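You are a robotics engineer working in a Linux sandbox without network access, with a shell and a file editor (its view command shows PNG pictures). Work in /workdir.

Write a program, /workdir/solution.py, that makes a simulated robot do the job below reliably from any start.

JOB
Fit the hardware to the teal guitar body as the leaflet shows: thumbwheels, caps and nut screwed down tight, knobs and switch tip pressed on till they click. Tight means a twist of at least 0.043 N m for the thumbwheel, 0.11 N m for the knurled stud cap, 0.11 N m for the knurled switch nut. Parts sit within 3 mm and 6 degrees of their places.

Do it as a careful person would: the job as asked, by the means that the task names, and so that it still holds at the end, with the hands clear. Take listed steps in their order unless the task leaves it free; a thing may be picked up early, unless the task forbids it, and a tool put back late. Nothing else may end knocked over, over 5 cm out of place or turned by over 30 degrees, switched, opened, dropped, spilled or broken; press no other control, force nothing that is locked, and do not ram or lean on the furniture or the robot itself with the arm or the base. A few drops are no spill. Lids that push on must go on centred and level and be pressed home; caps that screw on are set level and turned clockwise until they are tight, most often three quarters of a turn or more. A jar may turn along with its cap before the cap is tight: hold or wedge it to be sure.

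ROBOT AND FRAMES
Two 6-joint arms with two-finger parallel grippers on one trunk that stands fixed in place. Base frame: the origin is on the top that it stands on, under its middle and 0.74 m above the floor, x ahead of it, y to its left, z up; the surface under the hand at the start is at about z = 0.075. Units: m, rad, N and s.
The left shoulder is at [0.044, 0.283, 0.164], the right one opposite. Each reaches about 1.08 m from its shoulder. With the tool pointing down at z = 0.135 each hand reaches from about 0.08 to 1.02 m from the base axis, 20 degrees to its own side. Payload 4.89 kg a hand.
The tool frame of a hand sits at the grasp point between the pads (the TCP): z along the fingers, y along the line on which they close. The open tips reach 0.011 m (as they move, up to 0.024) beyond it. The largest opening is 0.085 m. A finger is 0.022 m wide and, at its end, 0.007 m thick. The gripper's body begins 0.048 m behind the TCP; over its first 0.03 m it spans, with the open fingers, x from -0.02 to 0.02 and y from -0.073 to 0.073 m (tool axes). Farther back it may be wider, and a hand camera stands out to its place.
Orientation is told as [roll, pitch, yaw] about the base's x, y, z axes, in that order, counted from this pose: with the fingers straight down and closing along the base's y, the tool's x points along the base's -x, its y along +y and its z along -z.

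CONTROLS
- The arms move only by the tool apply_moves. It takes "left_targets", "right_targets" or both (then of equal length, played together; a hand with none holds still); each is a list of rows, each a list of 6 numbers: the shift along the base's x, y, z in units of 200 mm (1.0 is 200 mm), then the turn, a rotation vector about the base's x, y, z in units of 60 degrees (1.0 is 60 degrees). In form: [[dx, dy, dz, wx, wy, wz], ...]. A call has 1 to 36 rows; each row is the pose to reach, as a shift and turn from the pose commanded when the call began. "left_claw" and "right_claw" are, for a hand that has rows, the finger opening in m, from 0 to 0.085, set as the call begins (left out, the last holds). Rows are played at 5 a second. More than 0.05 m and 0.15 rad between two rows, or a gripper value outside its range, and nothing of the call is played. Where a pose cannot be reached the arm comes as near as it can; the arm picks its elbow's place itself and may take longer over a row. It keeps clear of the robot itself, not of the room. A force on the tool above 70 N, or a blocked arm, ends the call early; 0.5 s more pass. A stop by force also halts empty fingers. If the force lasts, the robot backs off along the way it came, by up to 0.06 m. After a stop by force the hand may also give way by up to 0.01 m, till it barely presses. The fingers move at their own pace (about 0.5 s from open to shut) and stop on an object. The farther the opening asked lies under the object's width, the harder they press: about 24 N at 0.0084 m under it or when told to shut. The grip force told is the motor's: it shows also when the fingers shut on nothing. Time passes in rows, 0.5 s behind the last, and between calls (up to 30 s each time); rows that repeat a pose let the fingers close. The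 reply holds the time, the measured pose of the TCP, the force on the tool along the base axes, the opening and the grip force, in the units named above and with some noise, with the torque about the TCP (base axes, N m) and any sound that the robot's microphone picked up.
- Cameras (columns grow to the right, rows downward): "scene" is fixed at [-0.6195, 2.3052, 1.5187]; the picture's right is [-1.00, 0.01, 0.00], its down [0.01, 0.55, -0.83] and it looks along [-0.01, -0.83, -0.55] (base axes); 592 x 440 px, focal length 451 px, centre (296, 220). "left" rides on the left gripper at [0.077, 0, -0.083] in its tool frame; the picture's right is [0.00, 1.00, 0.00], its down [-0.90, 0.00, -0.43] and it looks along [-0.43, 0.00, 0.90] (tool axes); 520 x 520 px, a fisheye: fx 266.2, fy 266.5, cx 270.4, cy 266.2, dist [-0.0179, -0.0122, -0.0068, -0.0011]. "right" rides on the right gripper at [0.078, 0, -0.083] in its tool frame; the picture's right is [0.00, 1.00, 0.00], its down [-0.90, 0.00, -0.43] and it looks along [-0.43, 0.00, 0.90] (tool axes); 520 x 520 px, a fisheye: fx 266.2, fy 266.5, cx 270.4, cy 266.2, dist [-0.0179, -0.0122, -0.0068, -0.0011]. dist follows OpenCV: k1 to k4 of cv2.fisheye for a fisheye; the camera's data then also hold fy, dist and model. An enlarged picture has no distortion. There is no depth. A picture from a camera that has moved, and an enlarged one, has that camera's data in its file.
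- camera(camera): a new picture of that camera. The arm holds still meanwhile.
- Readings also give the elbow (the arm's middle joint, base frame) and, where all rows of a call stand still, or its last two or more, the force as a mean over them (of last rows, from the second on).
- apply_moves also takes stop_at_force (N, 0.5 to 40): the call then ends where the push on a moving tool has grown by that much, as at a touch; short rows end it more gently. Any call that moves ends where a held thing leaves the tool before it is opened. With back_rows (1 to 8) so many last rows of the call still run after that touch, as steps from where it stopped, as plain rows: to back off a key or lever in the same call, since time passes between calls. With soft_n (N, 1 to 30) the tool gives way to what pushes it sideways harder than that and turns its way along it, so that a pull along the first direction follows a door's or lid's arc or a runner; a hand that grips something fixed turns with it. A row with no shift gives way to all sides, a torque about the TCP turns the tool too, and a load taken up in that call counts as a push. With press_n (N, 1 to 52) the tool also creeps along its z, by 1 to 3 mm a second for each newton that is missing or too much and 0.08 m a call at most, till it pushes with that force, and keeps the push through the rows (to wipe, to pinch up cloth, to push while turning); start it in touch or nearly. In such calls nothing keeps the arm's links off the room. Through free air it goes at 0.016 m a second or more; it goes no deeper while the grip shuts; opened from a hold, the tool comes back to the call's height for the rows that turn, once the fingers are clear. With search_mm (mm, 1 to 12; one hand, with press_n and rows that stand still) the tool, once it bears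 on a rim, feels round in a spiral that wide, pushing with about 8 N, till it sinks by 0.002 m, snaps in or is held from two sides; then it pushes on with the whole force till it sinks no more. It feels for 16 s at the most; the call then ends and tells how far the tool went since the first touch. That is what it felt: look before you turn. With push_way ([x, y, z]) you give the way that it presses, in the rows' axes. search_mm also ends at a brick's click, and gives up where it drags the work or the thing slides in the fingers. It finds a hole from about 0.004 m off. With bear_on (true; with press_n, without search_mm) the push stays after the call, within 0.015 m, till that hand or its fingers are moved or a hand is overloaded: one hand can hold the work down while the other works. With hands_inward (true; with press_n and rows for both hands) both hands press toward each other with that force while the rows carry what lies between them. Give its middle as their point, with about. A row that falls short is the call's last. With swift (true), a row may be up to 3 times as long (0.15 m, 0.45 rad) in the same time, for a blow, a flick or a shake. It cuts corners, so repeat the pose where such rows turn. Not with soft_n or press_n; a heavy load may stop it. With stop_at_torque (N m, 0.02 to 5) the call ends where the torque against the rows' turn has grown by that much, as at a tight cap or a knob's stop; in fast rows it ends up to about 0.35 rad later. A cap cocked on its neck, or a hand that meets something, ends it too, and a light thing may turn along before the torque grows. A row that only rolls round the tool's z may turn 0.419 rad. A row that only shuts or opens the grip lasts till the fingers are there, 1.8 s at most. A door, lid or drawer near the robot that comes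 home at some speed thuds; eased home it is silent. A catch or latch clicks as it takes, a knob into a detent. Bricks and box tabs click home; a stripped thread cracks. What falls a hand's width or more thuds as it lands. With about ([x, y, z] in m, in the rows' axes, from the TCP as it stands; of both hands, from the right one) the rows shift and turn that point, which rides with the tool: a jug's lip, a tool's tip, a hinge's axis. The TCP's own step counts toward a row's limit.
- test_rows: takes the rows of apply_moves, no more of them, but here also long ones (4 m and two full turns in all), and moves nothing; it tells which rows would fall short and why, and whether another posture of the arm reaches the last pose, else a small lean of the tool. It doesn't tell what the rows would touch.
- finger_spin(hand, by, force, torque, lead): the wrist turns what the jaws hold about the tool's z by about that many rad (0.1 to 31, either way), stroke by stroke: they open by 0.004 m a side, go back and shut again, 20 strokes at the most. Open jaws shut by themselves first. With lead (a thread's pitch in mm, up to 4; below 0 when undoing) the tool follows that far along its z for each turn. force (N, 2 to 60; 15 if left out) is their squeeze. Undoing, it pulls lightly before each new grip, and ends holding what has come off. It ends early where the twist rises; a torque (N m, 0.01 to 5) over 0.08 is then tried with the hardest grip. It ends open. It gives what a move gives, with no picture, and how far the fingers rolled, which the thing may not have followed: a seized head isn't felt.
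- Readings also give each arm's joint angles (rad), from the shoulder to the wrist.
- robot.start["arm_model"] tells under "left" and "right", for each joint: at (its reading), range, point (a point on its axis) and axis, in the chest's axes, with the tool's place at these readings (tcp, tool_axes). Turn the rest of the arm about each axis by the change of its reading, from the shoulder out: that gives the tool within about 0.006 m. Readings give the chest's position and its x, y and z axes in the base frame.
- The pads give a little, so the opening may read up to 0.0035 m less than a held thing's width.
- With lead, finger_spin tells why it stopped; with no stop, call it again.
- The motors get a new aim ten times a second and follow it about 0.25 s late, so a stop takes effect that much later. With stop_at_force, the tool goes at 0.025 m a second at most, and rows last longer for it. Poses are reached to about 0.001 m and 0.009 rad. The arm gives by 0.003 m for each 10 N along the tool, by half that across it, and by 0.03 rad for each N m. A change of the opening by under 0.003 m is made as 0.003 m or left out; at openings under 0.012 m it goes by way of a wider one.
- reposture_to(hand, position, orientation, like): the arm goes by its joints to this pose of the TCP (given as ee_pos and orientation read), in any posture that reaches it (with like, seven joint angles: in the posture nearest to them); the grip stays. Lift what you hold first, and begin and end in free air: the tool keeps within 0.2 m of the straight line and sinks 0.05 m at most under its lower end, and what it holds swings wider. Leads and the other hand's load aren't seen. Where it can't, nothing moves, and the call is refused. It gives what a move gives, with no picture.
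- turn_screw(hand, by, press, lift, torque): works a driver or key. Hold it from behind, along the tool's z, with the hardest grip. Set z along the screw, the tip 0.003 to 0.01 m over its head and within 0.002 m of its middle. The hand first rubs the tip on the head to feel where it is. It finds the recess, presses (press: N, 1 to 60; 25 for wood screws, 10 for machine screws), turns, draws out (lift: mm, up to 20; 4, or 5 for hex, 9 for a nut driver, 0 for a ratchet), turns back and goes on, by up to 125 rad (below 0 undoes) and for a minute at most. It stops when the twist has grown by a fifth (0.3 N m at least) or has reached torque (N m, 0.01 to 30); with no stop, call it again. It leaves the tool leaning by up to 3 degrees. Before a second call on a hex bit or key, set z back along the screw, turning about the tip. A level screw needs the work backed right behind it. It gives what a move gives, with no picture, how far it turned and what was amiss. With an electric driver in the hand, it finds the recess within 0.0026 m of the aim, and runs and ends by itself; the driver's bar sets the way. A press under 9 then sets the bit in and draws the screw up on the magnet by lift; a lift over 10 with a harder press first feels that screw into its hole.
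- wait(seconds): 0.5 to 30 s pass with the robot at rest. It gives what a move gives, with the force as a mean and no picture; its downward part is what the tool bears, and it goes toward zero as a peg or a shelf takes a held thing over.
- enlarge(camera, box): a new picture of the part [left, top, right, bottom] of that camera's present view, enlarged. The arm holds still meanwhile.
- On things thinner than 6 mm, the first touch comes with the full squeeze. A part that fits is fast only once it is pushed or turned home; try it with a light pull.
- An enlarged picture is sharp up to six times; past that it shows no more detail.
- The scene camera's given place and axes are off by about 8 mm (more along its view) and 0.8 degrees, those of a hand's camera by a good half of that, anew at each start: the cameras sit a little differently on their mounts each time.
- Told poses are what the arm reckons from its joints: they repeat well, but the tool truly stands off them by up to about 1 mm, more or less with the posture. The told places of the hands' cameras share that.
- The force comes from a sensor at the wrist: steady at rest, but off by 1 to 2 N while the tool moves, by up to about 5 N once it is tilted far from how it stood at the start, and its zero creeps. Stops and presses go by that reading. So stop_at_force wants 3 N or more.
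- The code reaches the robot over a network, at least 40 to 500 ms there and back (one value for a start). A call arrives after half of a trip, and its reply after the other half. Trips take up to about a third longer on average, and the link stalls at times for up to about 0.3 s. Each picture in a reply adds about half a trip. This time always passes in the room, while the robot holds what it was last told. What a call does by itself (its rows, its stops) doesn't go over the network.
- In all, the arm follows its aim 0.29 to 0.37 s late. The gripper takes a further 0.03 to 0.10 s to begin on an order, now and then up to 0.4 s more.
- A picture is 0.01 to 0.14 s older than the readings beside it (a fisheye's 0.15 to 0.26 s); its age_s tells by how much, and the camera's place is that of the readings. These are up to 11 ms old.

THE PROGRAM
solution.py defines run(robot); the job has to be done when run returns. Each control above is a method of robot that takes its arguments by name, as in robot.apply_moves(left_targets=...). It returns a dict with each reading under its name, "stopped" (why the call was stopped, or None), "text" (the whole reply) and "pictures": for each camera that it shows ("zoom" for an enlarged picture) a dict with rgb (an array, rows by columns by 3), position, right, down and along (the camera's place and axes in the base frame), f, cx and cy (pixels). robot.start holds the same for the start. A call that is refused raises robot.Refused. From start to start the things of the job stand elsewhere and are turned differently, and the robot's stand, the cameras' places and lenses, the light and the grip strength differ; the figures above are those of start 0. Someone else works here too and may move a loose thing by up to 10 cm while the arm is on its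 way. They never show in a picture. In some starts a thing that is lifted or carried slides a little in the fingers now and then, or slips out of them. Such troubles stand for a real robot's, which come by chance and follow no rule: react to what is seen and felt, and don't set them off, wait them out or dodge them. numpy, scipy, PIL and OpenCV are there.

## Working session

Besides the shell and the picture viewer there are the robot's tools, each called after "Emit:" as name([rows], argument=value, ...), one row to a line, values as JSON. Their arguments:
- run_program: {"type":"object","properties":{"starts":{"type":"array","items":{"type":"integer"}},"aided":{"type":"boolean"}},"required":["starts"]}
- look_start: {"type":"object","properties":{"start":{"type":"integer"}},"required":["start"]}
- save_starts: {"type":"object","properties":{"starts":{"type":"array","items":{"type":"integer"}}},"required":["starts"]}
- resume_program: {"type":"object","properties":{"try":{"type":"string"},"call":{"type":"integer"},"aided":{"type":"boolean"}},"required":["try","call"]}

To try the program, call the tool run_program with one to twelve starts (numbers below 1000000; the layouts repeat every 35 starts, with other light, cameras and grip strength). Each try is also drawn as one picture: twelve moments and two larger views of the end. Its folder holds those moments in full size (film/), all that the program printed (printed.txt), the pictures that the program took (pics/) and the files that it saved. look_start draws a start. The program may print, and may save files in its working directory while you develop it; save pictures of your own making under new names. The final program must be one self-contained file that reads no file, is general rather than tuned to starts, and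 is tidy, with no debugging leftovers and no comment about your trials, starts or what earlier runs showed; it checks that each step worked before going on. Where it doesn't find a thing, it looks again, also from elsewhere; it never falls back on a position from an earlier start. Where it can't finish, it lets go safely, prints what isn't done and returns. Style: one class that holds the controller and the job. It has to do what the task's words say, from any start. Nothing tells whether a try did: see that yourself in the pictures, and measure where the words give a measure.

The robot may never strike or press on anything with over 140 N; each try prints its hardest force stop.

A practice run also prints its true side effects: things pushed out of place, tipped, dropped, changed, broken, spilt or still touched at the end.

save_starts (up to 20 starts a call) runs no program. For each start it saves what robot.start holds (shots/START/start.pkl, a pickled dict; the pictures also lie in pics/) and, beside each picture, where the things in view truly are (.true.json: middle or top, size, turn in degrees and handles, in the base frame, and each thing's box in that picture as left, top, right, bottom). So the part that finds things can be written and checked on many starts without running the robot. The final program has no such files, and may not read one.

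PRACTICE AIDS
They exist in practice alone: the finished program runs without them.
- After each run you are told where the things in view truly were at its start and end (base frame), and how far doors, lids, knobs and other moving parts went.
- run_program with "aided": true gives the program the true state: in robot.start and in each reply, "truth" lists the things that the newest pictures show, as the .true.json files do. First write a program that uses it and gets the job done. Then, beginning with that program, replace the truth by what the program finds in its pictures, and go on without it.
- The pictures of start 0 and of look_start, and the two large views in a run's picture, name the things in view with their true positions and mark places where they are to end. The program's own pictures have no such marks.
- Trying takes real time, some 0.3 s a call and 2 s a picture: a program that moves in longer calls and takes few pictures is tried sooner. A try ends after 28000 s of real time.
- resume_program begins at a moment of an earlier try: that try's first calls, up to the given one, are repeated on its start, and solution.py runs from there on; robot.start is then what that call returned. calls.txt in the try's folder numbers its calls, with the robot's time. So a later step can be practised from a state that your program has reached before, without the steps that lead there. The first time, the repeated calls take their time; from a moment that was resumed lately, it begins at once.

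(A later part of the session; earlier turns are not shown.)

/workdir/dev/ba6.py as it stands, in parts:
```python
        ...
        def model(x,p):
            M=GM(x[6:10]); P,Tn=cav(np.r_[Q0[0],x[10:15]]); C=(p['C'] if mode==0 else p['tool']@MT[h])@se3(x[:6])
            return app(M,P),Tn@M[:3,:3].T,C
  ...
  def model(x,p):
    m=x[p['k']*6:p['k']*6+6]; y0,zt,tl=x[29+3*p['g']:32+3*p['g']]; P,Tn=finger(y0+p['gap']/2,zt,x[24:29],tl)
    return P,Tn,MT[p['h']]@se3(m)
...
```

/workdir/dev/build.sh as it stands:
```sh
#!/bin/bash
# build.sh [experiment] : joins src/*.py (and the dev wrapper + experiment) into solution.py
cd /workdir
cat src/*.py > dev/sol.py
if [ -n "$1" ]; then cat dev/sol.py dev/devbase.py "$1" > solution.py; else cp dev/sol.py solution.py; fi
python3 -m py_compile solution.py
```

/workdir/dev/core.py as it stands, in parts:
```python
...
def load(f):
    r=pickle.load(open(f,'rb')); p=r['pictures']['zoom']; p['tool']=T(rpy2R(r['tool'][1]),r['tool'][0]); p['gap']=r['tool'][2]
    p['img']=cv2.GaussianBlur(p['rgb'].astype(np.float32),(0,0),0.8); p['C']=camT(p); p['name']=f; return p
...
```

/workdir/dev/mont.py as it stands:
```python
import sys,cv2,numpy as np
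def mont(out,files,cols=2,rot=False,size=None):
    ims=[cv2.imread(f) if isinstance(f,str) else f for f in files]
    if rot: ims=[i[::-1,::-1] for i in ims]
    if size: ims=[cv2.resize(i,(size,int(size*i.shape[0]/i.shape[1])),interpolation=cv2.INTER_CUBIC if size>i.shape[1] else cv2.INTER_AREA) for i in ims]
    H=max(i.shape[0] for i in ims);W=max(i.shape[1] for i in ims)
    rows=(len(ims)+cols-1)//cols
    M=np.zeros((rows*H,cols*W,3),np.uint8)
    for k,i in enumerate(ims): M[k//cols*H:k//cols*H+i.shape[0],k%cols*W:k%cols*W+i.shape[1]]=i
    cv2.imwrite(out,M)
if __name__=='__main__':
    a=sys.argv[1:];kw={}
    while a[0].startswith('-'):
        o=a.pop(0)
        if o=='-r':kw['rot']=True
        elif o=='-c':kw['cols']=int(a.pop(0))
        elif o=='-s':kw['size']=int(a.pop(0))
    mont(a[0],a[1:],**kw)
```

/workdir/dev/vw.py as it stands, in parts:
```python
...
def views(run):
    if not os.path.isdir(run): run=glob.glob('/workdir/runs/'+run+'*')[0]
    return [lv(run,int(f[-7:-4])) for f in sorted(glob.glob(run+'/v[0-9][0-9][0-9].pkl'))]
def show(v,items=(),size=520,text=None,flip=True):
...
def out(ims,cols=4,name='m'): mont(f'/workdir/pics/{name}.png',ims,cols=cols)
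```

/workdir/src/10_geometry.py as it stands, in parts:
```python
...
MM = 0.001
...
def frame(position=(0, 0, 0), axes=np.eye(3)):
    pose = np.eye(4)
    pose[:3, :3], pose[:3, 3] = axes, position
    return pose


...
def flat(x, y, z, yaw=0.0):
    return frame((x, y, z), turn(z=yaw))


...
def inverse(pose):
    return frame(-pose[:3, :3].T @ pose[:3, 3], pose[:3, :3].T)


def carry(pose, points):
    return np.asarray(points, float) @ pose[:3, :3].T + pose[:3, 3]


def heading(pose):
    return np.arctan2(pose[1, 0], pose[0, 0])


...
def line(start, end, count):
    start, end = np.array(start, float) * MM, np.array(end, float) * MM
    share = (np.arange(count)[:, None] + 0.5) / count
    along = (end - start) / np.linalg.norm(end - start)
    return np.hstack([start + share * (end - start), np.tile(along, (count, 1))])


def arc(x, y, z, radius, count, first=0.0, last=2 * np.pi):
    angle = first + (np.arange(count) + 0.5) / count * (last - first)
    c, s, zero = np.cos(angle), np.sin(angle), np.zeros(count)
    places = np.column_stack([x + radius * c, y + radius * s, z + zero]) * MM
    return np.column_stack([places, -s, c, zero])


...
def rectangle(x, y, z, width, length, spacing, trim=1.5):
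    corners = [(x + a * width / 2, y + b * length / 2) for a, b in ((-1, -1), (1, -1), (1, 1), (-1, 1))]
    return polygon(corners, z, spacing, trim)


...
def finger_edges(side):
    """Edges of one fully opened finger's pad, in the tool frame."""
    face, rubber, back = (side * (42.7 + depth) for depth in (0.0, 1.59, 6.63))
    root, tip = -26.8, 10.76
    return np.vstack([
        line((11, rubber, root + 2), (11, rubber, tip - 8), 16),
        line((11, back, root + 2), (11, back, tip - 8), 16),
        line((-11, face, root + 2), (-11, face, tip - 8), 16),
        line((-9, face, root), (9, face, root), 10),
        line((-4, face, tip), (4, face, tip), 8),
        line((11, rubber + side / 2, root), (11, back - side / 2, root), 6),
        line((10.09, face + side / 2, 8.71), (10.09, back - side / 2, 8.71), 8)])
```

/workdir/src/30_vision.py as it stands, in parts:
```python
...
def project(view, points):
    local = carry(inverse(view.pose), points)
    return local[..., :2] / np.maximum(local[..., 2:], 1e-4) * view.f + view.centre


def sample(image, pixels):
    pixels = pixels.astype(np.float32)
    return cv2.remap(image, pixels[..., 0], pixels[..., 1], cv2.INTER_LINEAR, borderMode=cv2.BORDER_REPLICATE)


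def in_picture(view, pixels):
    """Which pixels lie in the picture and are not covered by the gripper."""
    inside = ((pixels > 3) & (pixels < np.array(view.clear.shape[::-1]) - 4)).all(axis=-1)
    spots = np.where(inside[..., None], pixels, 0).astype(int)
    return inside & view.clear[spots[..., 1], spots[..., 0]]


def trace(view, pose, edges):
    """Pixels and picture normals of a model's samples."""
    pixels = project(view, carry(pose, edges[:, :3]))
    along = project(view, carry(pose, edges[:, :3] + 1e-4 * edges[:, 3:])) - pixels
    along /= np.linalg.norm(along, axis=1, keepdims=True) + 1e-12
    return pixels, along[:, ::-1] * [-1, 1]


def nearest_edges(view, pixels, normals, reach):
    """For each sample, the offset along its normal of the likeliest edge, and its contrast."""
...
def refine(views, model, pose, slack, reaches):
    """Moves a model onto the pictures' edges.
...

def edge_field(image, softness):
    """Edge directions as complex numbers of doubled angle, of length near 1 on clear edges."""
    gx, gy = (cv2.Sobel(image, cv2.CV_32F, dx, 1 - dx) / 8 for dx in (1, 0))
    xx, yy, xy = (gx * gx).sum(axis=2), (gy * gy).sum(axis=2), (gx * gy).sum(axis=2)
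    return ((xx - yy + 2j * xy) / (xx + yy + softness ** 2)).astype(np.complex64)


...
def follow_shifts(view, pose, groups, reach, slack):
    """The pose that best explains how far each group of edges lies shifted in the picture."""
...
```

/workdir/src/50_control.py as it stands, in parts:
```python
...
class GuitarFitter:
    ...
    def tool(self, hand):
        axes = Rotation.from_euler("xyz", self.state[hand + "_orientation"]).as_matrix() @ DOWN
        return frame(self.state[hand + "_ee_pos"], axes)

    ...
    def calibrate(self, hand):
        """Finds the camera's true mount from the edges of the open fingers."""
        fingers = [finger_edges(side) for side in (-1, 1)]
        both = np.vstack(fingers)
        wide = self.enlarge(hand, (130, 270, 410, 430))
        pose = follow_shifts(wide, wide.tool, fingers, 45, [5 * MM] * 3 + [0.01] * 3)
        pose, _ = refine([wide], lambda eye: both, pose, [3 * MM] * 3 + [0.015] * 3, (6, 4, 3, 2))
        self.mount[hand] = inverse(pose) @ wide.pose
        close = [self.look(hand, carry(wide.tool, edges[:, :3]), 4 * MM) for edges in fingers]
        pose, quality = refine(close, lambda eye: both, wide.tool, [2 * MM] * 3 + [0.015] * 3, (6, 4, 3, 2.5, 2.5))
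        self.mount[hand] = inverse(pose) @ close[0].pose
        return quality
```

View /workdir/pics/m.png

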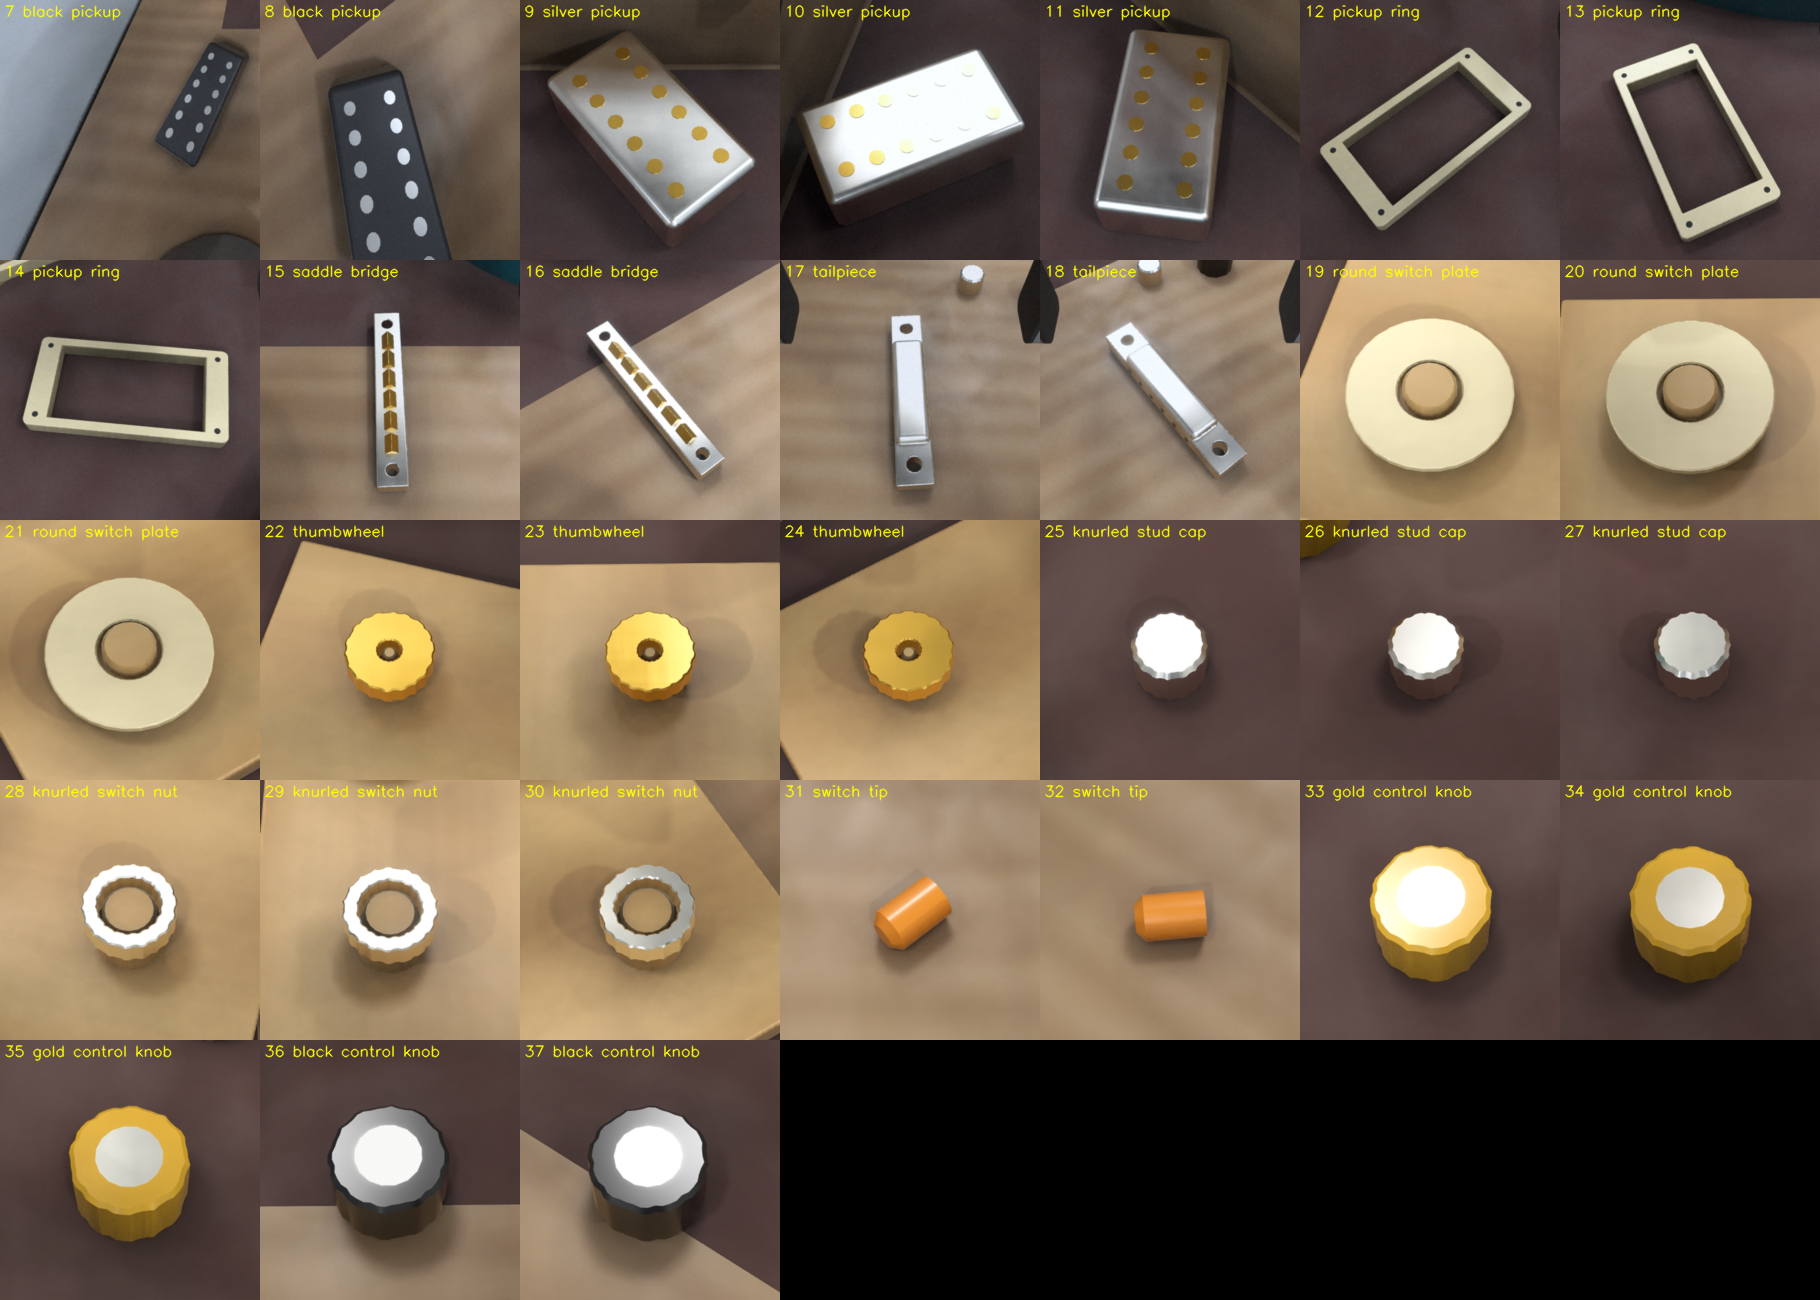

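View /workdir/pics/m2.png

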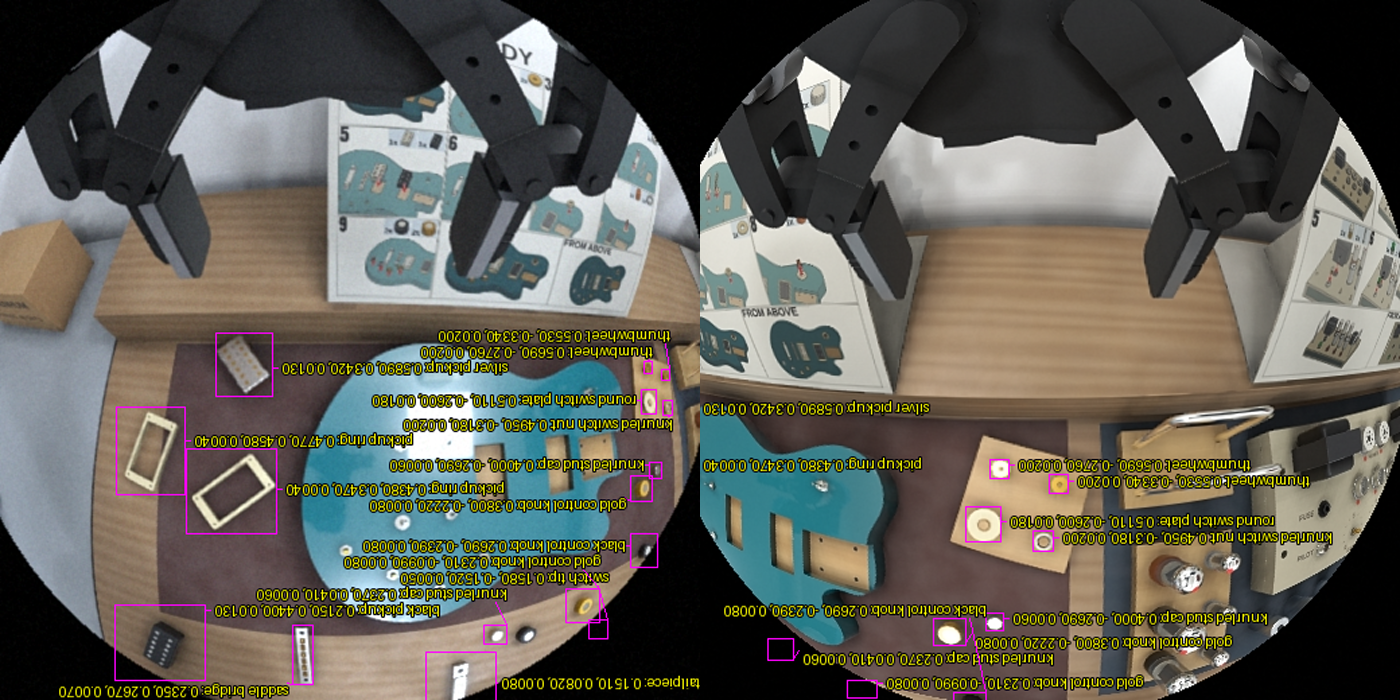

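```bash
cd /workdir; cat > dev/c1.py <<'E'
import sys; sys.path.insert(0,'/workdir/dev')
from vw import *
V=views('009')
fingers=[finger_edges(s) for s in (-1,1)]; both=np.vstack(fingers)
ims=[]
for k in (0,3):
    wide,c=V[k],V[k+1:k+3]
    pose=follow_shifts(wide,wide.tool,fingers,45,[5*MM]*3+[0.01]*3)
    ims.append(show(wide,[(wide.tool,both,(255,0,0)),(pose,both)]))
    pose,q=refine([wide],lambda e:both,pose,[3*MM]*3+[0.015]*3,(6,4,3,2)); print(q)
    for v in c: ims.append(show(v,[(v.tool,both)]))
out(ims,3)
E
python3 dev/c1.py
```

```text
0.9625
0.75
```

View /workdir/pics/m.png

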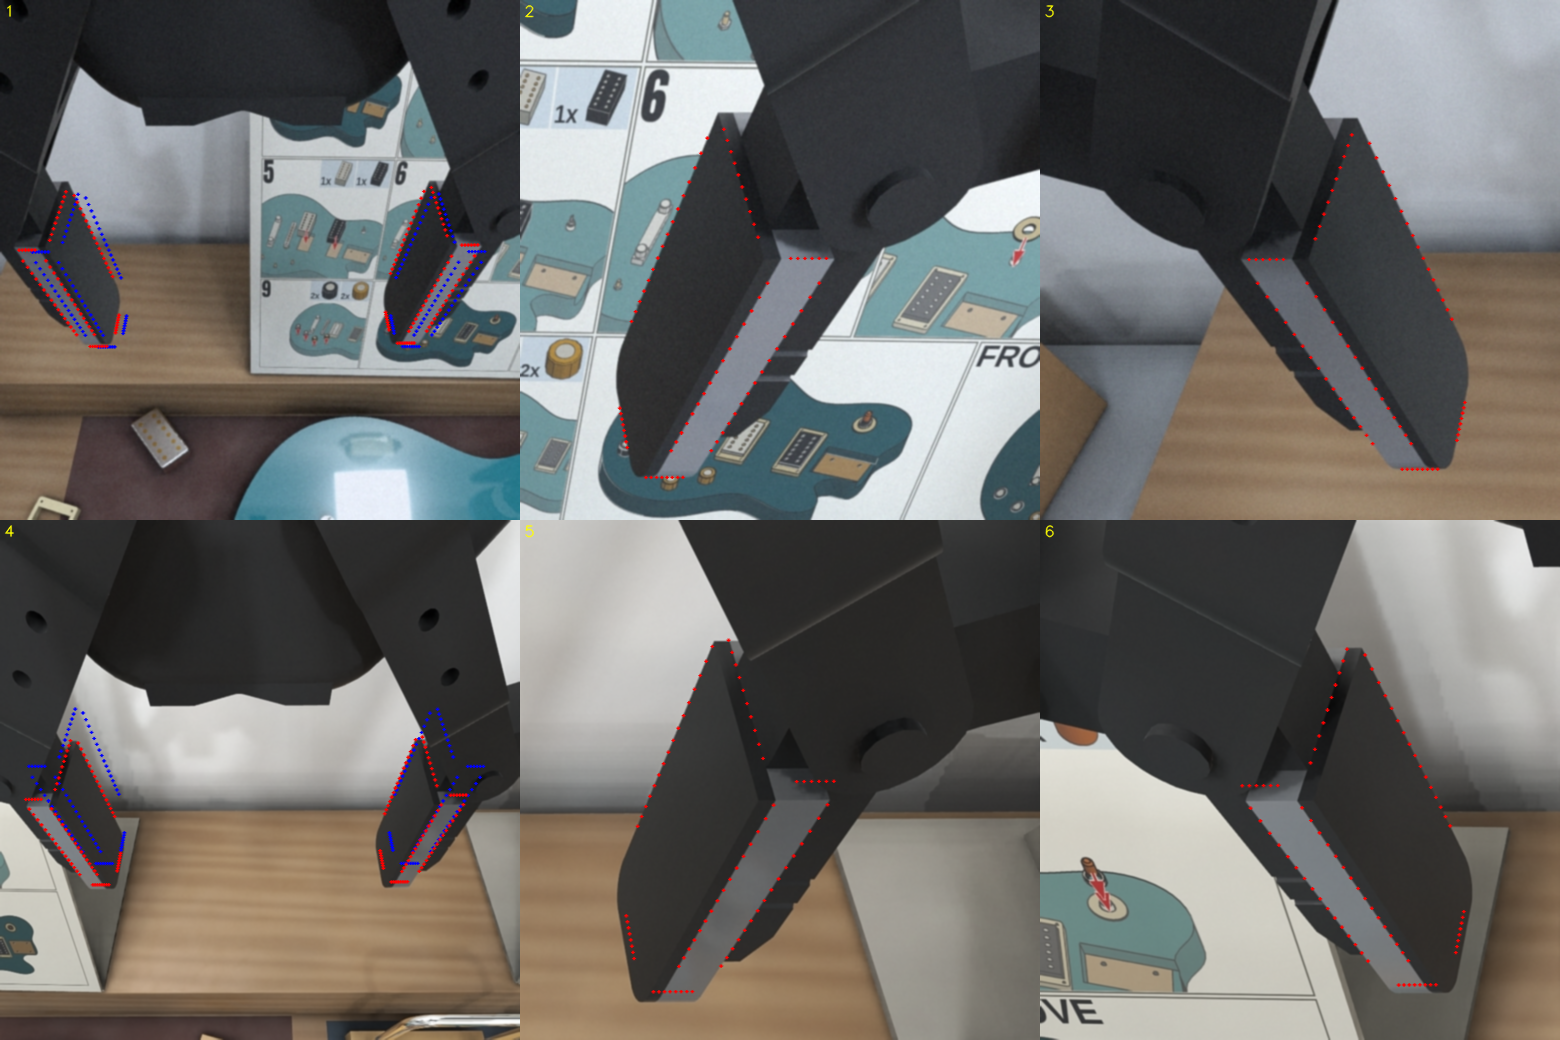

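```bash
cd /workdir; python3 - <<'E'
import re
p='src/30_vision.py'; s=open(p).read()
s=s.replace('''def edge_field(image''','''def best_fit(views, model, poses, slack, reaches):
    """Refines each of the poses and returns the one that fits best, with its share."""
    return max((refine(views, model, pose, slack, reaches) for pose in poses), key=lambda fit: fit[1])


def edge_field(image''')
open(p,'w').write(s)
p='src/10_geometry.py'; s=open(p).read()
s=s.replace('''        line((-4, face, tip), (4, face, tip), 8),
''','''        line((-4, face, tip), (4, face, tip), 10),
        line((-9.95, face, 8.89), (-9.13, face, 9.71), 4),
''')
open(p,'w').write(s)
E
dev/build.sh; cat > dev/c1.py <<'E'
import sys,time; sys.path.insert(0,'/workdir/dev')
from vw import *
V=views('009')
fingers=[finger_edges(s) for s in (-1,1)]; both=np.vstack(fingers)
ims=[]; M={}
for k,h in ((0,'left'),(3,'right')):
    t=time.time()
    wide,c=V[k],V[k+1:k+3]
    pose=follow_shifts(wide,wide.tool,fingers,45,[5*MM]*3+[0.01]*3)
    for dz in (-4,-2,0,2,4): print(dz,refine([wide],lambda e:both,pose@frame((0,0,dz*MM)),[3*MM]*3+[0.015]*3,(6,4,3,2))[1])
    pose,q=best_fit([wide],lambda e:both,[pose@frame((0,0,dz*MM)) for dz in (-4,-2,0,2,4)],[3*MM]*3+[0.015]*3,(6,4,3,2)); print(q)
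    ims.append(show(wide,[(wide.tool,both,(255,0,0)),(pose,both)]))
    mount=inverse(pose)@wide.pose
    for v in c: v.pose=v.tool@mount
    pose,q=refine(c,lambda e:both,wide.tool,[2*MM]*3+[0.015]*3,(6,4,3,2.5,2.5)); print(q,time.time()-t)
    for v in c: ims.append(show(v,[(pose,both)]))
    M[h]=inverse(pose)@c[0].pose
    d=inverse(inverse(wide.tool)@wide.pose)@M[h]; print(d[:3,3]*1000,Rotation.from_matrix(d[:3,:3]).as_rotvec()*1000)
pickle.dump(M,open('/workdir/dev/mount0.pkl','wb'))
out(ims,3)
E
python3 dev/c1.py
```

```text
-4 0.7209302325581395
-2 0.9651162790697675
0 0.9651162790697675
2 0.9651162790697675
4 0.622093023255814
0.9651162790697675
0.9825581395348837 0.11310482025146484
[-2.55 -0.51  1.37] [-0.08  2.24  0.08]
-4 0.563953488372093
-2 0.7034883720930233
0 0.7616279069767442
2 0.9883720930232558
4 0.9883720930232558
0.9883720930232558
0.9883720930232558 0.08900260925292969
[-2.99  6.39 -4.49] [-3.7   4.28  3.48]
```

View /workdir/pics/m.png

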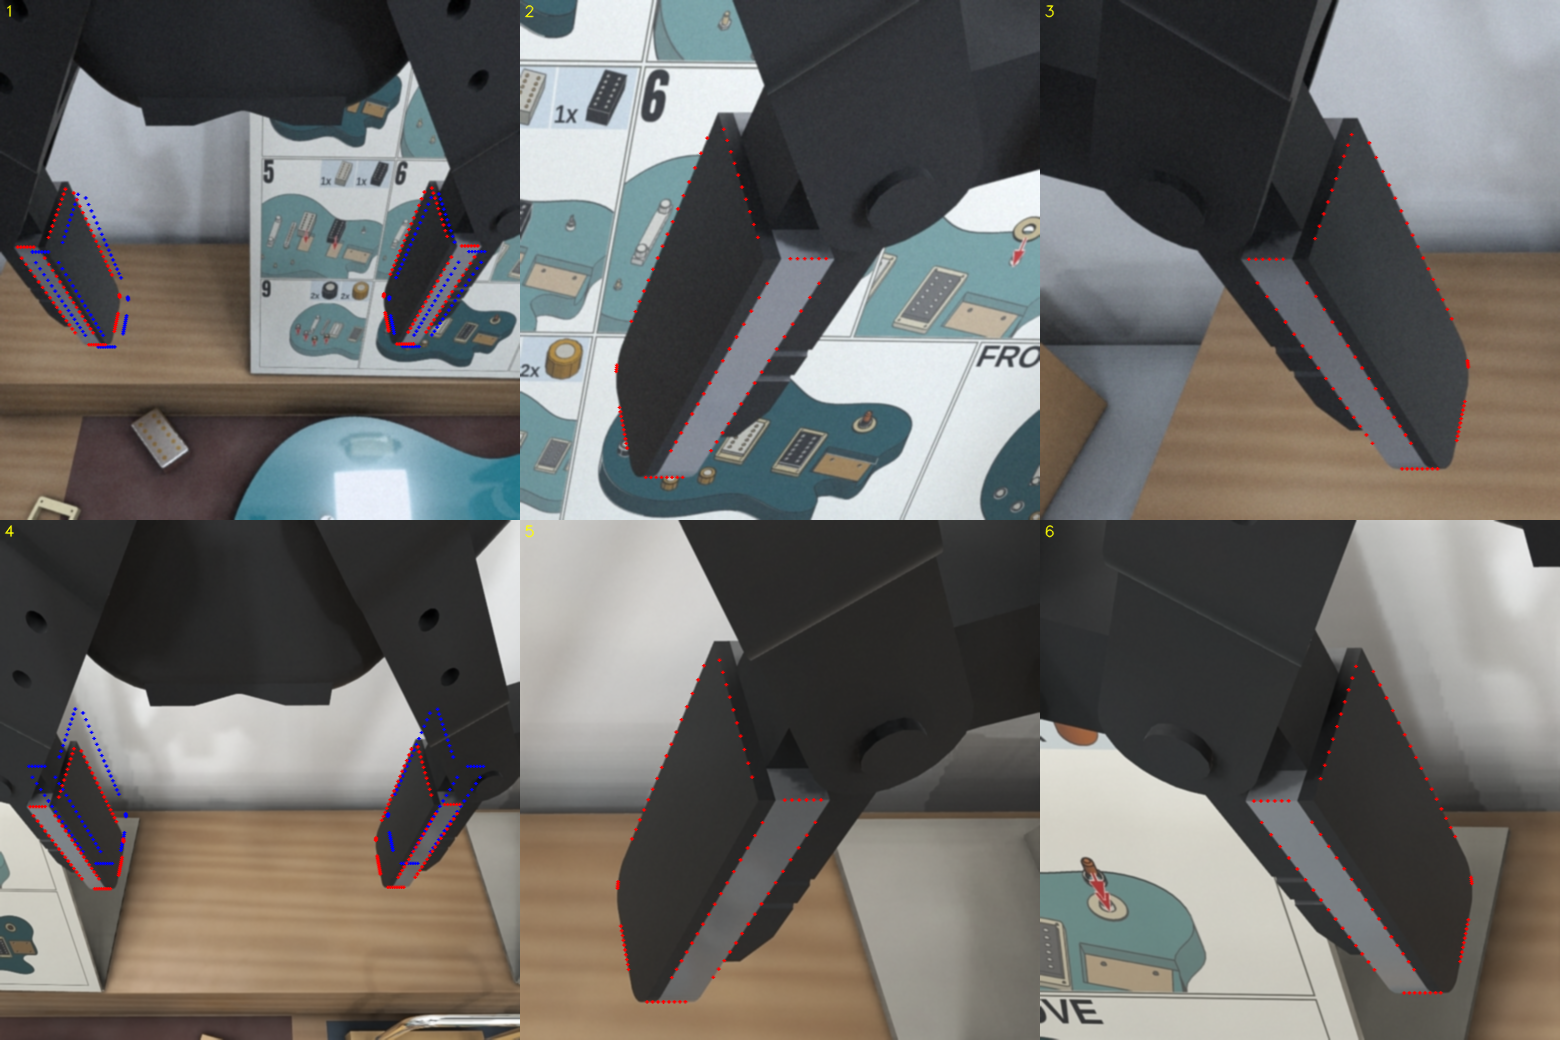

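```bash
cd /workdir; python3 - <<'E'
p='src/50_control.py'; s=open(p).read()
s=s.replace('''        pose, _ = refine([wide], lambda eye: both, pose, [3 * MM] * 3 + [0.015] * 3, (6, 4, 3, 2))
''','''        poses = [pose @ frame((0, 0, slide * MM)) for slide in range(-6, 7, 2)]
        pose, _ = best_fit([wide], lambda eye: both, poses, [3 * MM] * 3 + [0.015] * 3, (6, 4, 3, 2))
''')
open(p,'w').write(s)
E
dev/build.sh; cat >> dev/vw.py <<'E'
def ortho(v,pose,z,half,ppm=8,grid=5):
    n=int(2*half*ppm); a=(np.arange(n)-(n-1)/2)/ppm
    X,Y=np.meshgrid(a,-a); P=np.stack([X,Y,np.full_like(X,z)],-1)*MM
    im=sample(v.image,project(v,carry(pose,P)))[:,:,::-1].astype(np.uint8).copy()
    if grid:
        for g in np.arange(-(half//grid)*grid,half+1,grid):
            for h in np.arange(-(half//grid)*grid,half+1,grid):
                cv2.circle(im,(int(round(g*ppm+(n-1)/2)),int(round(h*ppm+(n-1)/2))),2 if g==0 or h==0 else 1,(0,0,255),-1)
    return im
E
python3 - <<'E'
import sys,json; sys.path.insert(0,'/workdir/dev')
from vw import *
T={}
for c in ('left','right','scene'):
    for t in json.load(open(f'/workdir/shots/0/pics/000_{c}.true.json'))['things'] if isinstance(json.load(open(f'/workdir/shots/0/pics/000_{c}.true.json')),dict) else json.load(open(f'/workdir/shots/0/pics/000_{c}.true.json')):
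        T[(t['name'],tuple(t.get('centre',t.get('middle',[]))))]=t
for k,t in T.items(): print({a:b for a,b in t.items() if a!='box'})
E
```

```text
{'name': 'black pickup', 'centre': [0.215, 0.44, 0.013], 'size': [0.036, 0.068, 0.025], 'yaw': 68.0, 'tilt': 0, 'foot_top_z': [0.0, 0.025]}
{'name': 'pickup ring', 'centre': [0.477, 0.458, 0.004], 'size': [0.046, 0.09, 0.008], 'yaw': 74.0, 'tilt': 0, 'foot_top_z': [0.0, 0.008]}
{'name': 'silver pickup', 'centre': [0.589, 0.342, 0.013], 'size': [0.036, 0.068, 0.025], 'yaw': 129.0, 'tilt': 0, 'foot_top_z': [0.0, 0.025]}
{'name': 'pickup ring', 'centre': [0.438, 0.347, 0.004], 'size': [0.046, 0.09, 0.008], 'yaw': -140.0, 'tilt': 0, 'foot_top_z': [0.0, 0.008]}
{'name': 'saddle bridge', 'centre': [0.235, 0.267, 0.007], 'size': [0.013, 0.088, 0.013], 'yaw': -88.0, 'tilt': 0, 'foot_top_z': [0.0, 0.013]}
{'name': 'tailpiece', 'centre': [0.151, 0.082, 0.008], 'size': [0.018, 0.102, 0.015], 'yaw': 93.0, 'tilt': 0, 'foot_top_z': [0.0, 0.015]}
{'name': 'round switch plate', 'centre': [0.511, -0.26, 0.018], 'size': [0.034, 0.034, 0.002], 'yaw': -105.0, 'tilt': 0, 'foot_top_z': [0.017, 0.019]}
{'name': 'thumbwheel', 'centre': [0.569, -0.276, 0.02], 'size': [0.018, 0.018, 0.005], 'yaw': -105.0, 'tilt': 0, 'foot_top_z': [0.017, 0.022]}
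{'name': 'knurled stud cap', 'centre': [0.4, -0.269, 0.006], 'size': [0.016, 0.016, 0.012], 'yaw': 9.0, 'tilt': 0, 'foot_top_z': [0.0, 0.012]}
{'name': 'thumbwheel', 'centre': [0.553, -0.334, 0.02], 'size': [0.018, 0.018, 0.005], 'yaw': -105.0, 'tilt': 0, 'foot_top_z': [0.017, 0.022]}
{'name': 'knurled stud cap', 'centre': [0.237, 0.041, 0.006], 'size': [0.016, 0.016, 0.012], 'yaw': -17.0, 'tilt': 0, 'foot_top_z': [0.0, 0.012]}
{'name': 'knurled switch nut', 'centre': [0.495, -0.318, 0.02], 'size': [0.019, 0.019, 0.006], 'yaw': -105.0, 'tilt': 0, 'foot_top_z': [0.017, 0.023]}
{'name': 'switch tip', 'centre': [0.158, -0.152, 0.005], 'size': [0.01, 0.01, 0.015], 'yaw': 130.0, 'tilt': 90, 'foot_top_z': [0.0, 0.01]}
{'name': 'gold control knob', 'centre': [0.38, -0.222, 0.008], 'size': [0.025, 0.025, 0.016], 'yaw': -37.0, 'tilt': 0, 'foot_top_z': [0.0, 0.016]}
{'name': 'gold control knob', 'centre': [0.231, -0.099, 0.008], 'size': [0.025, 0.025, 0.016], 'yaw': -31.0, 'tilt': 0, 'foot_top_z': [0.0, 0.016]}
{'name': 'black control knob', 'centre': [0.269, -0.239, 0.008], 'size': [0.025, 0.025, 0.016], 'yaw': 102.0, 'tilt': 0, 'foot_top_z': [0.0, 0.016]}
```

```bash
cd /workdir; cat > dev/p1.py <<'E'
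import sys,json; sys.path.insert(0,'/workdir/dev')
from vw import *
V={v.n:v for v in views('009')}; M=pickle.load(open('/workdir/dev/mount0.pkl','rb'))
for v in V.values(): v.pose=v.tool@M[v.hand]
r=np.radians
P=dict(silver=(flat(.589,.342,0,r(129)),25,(9,11)),ring=(flat(.438,.347,0,r(-140)),8,(12,14)),bridge=(flat(.235,.267,0,r(-88)),9,(15,16)),tail=(flat(.151,.082,0,r(93)),9,(17,18)))
if __name__=='__main__':
    ims=[]
    for k,(pose,z,ns) in P.items():
        for n in ns:
            im=ortho(V[n],pose,z,55,8); w=240 if k in('silver','ring') else 120; ims.append(im[:,440-w:440+w])
    cv2.imwrite('/workdir/pics/m.png',np.hstack(ims[:4])); cv2.imwrite('/workdir/pics/m2.png',np.hstack(ims[4:]))
E
python3 dev/p1.py
```

```text
(no output)
```

View /workdir/pics/m.png

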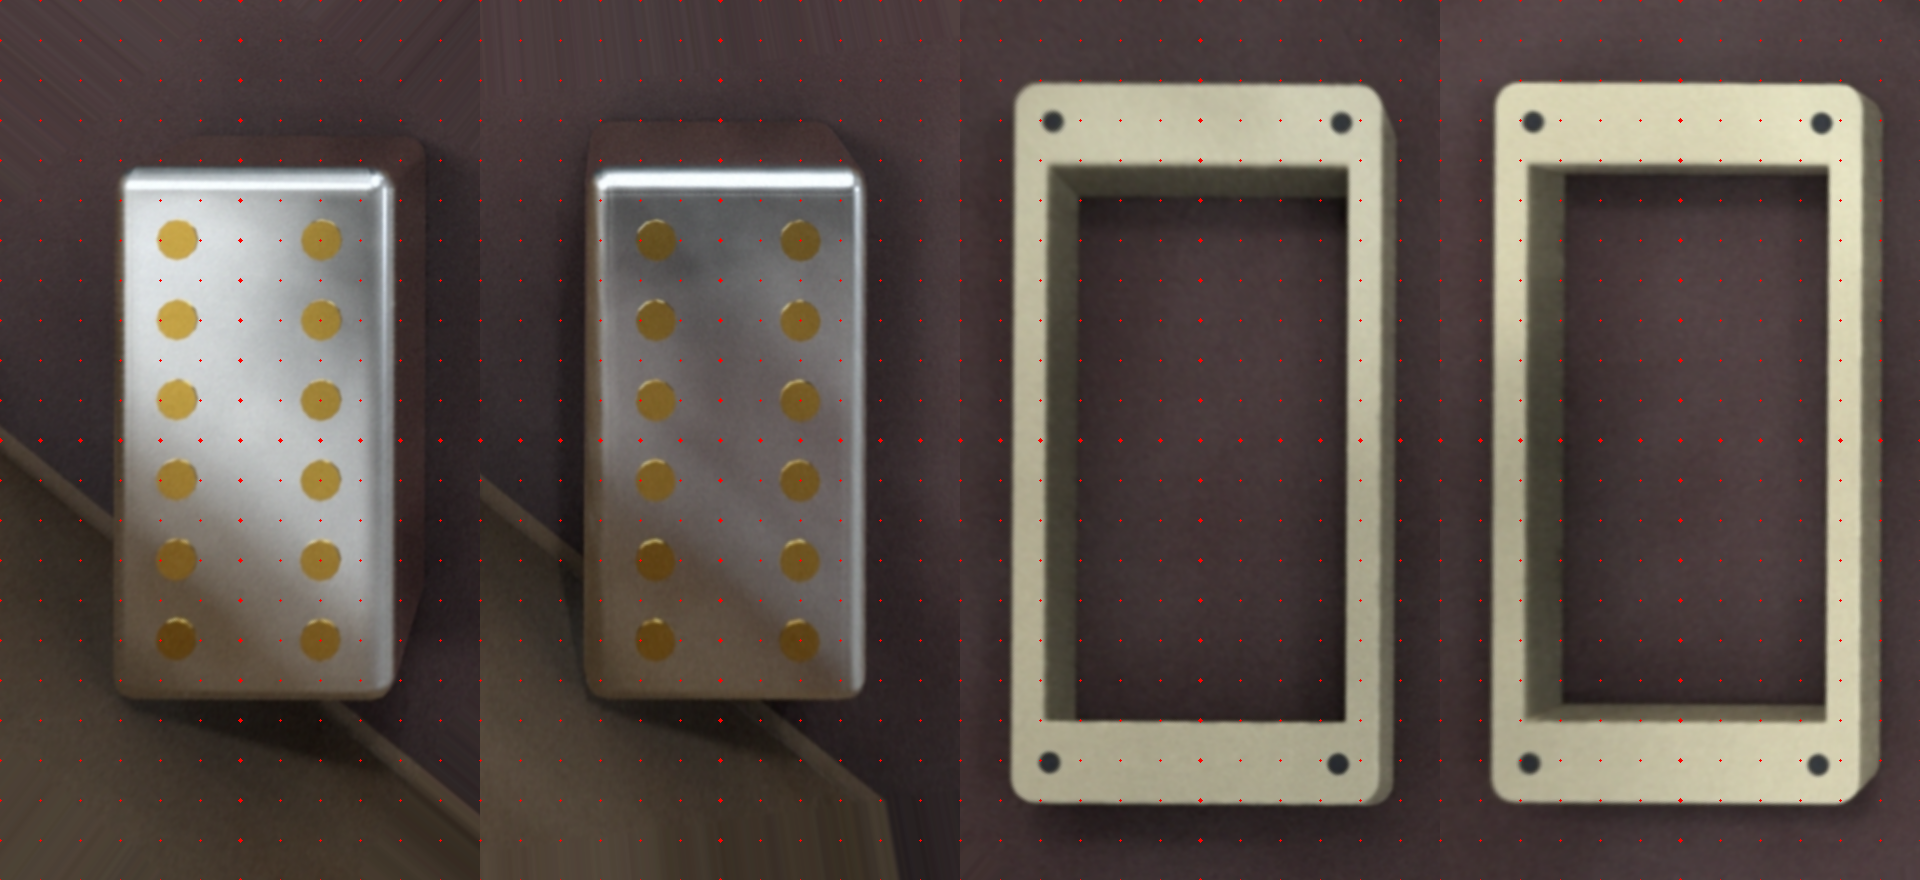

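View /workdir/pics/m2.png

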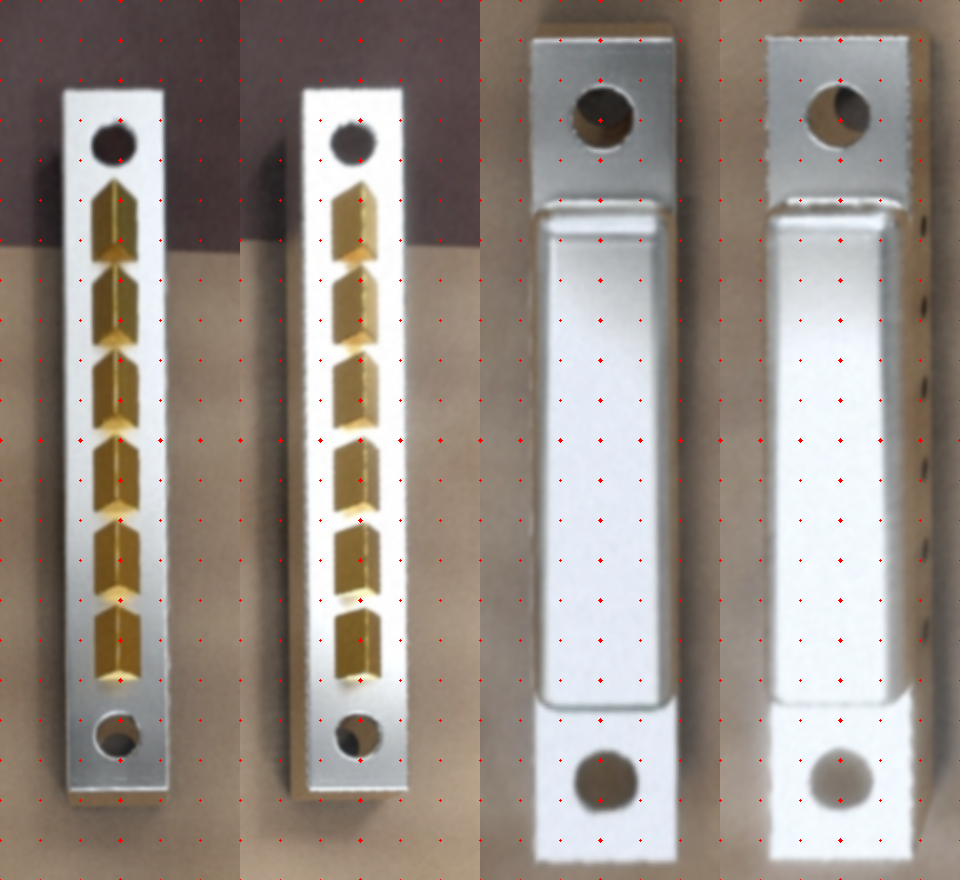

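```bash
cd /workdir; cat > dev/pf.py <<'E'
import sys; sys.path.insert(0,'/workdir/dev')
from vw import *
from scipy.optimize import least_squares
def pfit(Vs,pose,model,par,reaches=(10,6,4,3,2,2),sep=True,verbose=True):
    """model(p,eye); par: dict name->(value,sigma); each view has its own xy offset (sigma .3mm)"""
    names=list(par); p0=np.array([par[n][0] for n in names],float); sg=np.array([par[n][1] for n in names],float)
    x=np.zeros(len(names)+3+2*len(Vs))
    def un(x,i):
        p=Record(**dict(zip(names,p0+x[:len(names)]*sg))); g=x[len(names):]
        return p,pose@flat((g[0]*3+g[3+2*i]*.1)*MM,(g[1]*3+g[4+2*i]*.1)*MM,0,g[2]*0.05)
    for reach in reaches:
        cor=[]
        for i,v in enumerate(Vs):
            p,P=un(x,i); e=model(p,carry(inverse(P),v.pose[:3,3])); px,nm=trace(v,P,e); off,st=nearest_edges(v,px,nm,reach)
            cor.append((px+off[:,None]*nm,nm,np.where(st>3,st/(st+8),0)*in_picture(v,px)))
        def res(x):
            o=[]
            for i,v in enumerate(Vs):
                p,P=un(x,i); e=model(p,carry(inverse(P),v.pose[:3,3])); t,nm,w=cor[i]
                o.append(((project(v,carry(P,e[:,:3]))-t)*nm).sum(1)*np.sqrt(w))
            return np.concatenate(o+[x*0.5])
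        s=least_squares(res,x,loss='cauchy',f_scale=max(.7,reach/4)); x=s.x
    p,P=un(x,0)
    if verbose: print({k:round(float(v),2) for k,v in p.__dict__.items()},P[:2,3]*1000,np.degrees(heading(P)).round(1),'off',(x[len(names)+3:]*.1),'inl',(np.abs(s.fun)<1).mean().round(2))
    return [show(v,[(un(x,i)[1],lambda e,i=i:model(un(x,i)[0],e))],size=380) for i,v in enumerate(Vs)]
E
cat > dev/p2.py <<'E'
from pf import *
from p1 import V,r
ims=[]
def dots(p,eye): return np.vstack([arc(a*p.x,b*p.s,p.z,p.r,10) for a in(-1,1) for b in(-2.5,-1.5,-.5,.5,1.5,2.5)])
ims+=pfit([V[9],V[11],V[10]],flat(.590,.342,0,r(129)),dots,dict(x=(9,.5),s=(10,.3),z=(25,1),r=(2.5,.5)))[:1]
ims+=pfit([V[7],V[8]],flat(.215,.44,0,r(68)),dots,dict(x=(9,.01),s=(10,.01),z=(25,1),r=(2.5,.5)))[:1]
def ring(p,eye): return np.vstack([rectangle(0,0,p.z,46+0*p.w,90,4,4)*0+np.vstack([line((a*p.w/2,-40,p.z),(a*p.w/2,40,p.z),22) for a in(-1,1)]+[line((-19,a*p.l/2,p.z),(19,a*p.l/2,p.z),12) for a in(-1,1)])]+[line((a*p.iw/2,-33,p.z),(a*p.iw/2,33,p.z),16) for a in(-1,1)]+[line((-17,a*p.il/2,p.z),(17,a*p.il/2,p.z),10) for a in(-1,1)]+[arc(a*p.dx,b*p.dy,p.z,p.r,6) for a in(-1,1) for b in(-1,1)])
ims+=pfit([V[12],V[13],V[14]],flat(.438,.347,0,r(-140)),ring,dict(z=(8,1),w=(46,1),l=(90,1),iw=(37.4,1),il=(69.4,1),dx=(18,1),dy=(40,1),r=(1.4,.5)))[:1]
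def bar(p,eye): return np.vstack([line((a*p.w/2,b*p.a,p.z),(a*p.w/2,b*(p.l/2-1),p.z),12) for a in(-1,1) for b in(-1,1)]+[line((-5,a*p.l/2,p.z),(5,a*p.l/2,p.z),8) for a in(-1,1)]+[arc(0,a*p.h,p.z,p.r,16) for a in(-1,1)])
ims+=pfit([V[15],V[16]],flat(.2345,.267,0,r(-88)),bar,dict(z=(9,1),w=(12.6,1),l=(88,.01),h=(37,.5),r=(2.8,.5),a=(0,.001)))
ims+=pfit([V[17],V[18]],flat(.151,.082,0,r(93)),bar,dict(z=(9.5,1),w=(18,1),l=(102,.01),h=(41,.5),r=(3.9,.5),a=(34,.001)))
def two(p,eye): return np.vstack([arc(0,0,p.z,p.R,48),arc(0,0,p.z,p.r,24)])
def one(p,eye): return arc(0,0,p.z,p.R,48)
ims+=pfit([V[19],V[20],V[21]],flat(.511,-.26,0.017),two,dict(z=(2,1),R=(17,1),r=(6.5,1)))[:1]
ims+=pfit([V[22],V[23],V[24]],flat(.569,-.276,0.017),two,dict(z=(5,1),R=(8.6,1),r=(2.5,1)))[:2]
ims+=pfit([V[28],V[29],V[30]],flat(.495,-.318,0.017),two,dict(z=(6,1),R=(9,1),r=(6.3,1)))[:2]
ims+=pfit([V[25],V[26],V[27]],flat(.4,-.269,0),one,dict(z=(12,1),R=(7.1,1)))[:2]
ims+=pfit([V[33],V[34],V[35]],flat(.38,-.222,0),two,dict(z=(16,1),R=(11.5,1),r=(7,1)))[:2]
ims+=pfit([V[36],V[37]],flat(.269,-.239,0),two,dict(z=(16,1),R=(11.5,1),r=(7,1)))[:2]
out(ims,5)
E
cd dev; python3 p2.py
```

```text
{'x': 8.99, 's': 9.99, 'z': 25.33, 'r': 2.44} [588.17 342.89] 128.8 off [ 0.22  0.07 -0.01 -0.05 -0.06 -0.01] inl 0.97
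{'x': 9.0, 's': 10.0, 'z': 25.6, 'r': 2.51} [214.21 439.6 ] 68.4 off [-0.02  0.05  0.02 -0.05] inl 1.0
{'z': 8.02, 'w': 46.0, 'l': 89.95, 'iw': 37.71, 'il': 69.61, 'dx': 18.02, 'dy': 40.06, 'r': 1.28} [438.03 347.64] -140.3 off [-0.03 -0.04  0.01  0.02  0.02  0.01] inl 1.0
{'z': 8.51, 'w': 12.53, 'l': 88.0, 'h': 37.05, 'r': 2.71, 'a': 0.0} [235.17 267.53] -87.6 off [-0.05 -0.    0.05  0.  ] inl 0.96
{'z': 10.41, 'w': 17.61, 'l': 102.0, 'h': 41.05, 'r': 3.81, 'a': 34.0} [151.46  82.61] 93.2 off [ 0.07 -0.03 -0.07  0.03] inl 0.97
{'z': 2.42, 'R': 16.98, 'r': 6.59} [ 511.19 -260.08] -0.0 off [ 0.01  0.06 -0.   -0.02 -0.01 -0.03] inl 0.95
{'z': 5.91, 'R': 8.68, 'r': 2.62} [ 569.12 -275.91] 0.0 off [ 0.1   0.03 -0.03 -0.03 -0.04 -0.  ] inl 0.85
{'z': 6.45, 'R': 9.22, 'r': 6.32} [ 495.36 -317.8 ] -0.0 off [ 0.03  0.06 -0.07 -0.05  0.03 -0.01] inl 0.71
{'z': 12.4, 'R': 6.95} [ 399.3 -269. ] 0.0 off [ 0.01  0.08  0.   -0.02 -0.01 -0.04] inl 0.7
{'z': 16.65, 'R': 11.34, 'r': 6.95} [ 380.16 -222.18] -0.0 off [ 0.11  0.04 -0.07 -0.04 -0.01  0.  ] inl 0.7
{'z': 16.24, 'R': 11.55, 'r': 6.98} [ 269.59 -238.72] 0.0 off [ 0.03  0.   -0.02 -0.  ] inl 0.97
```

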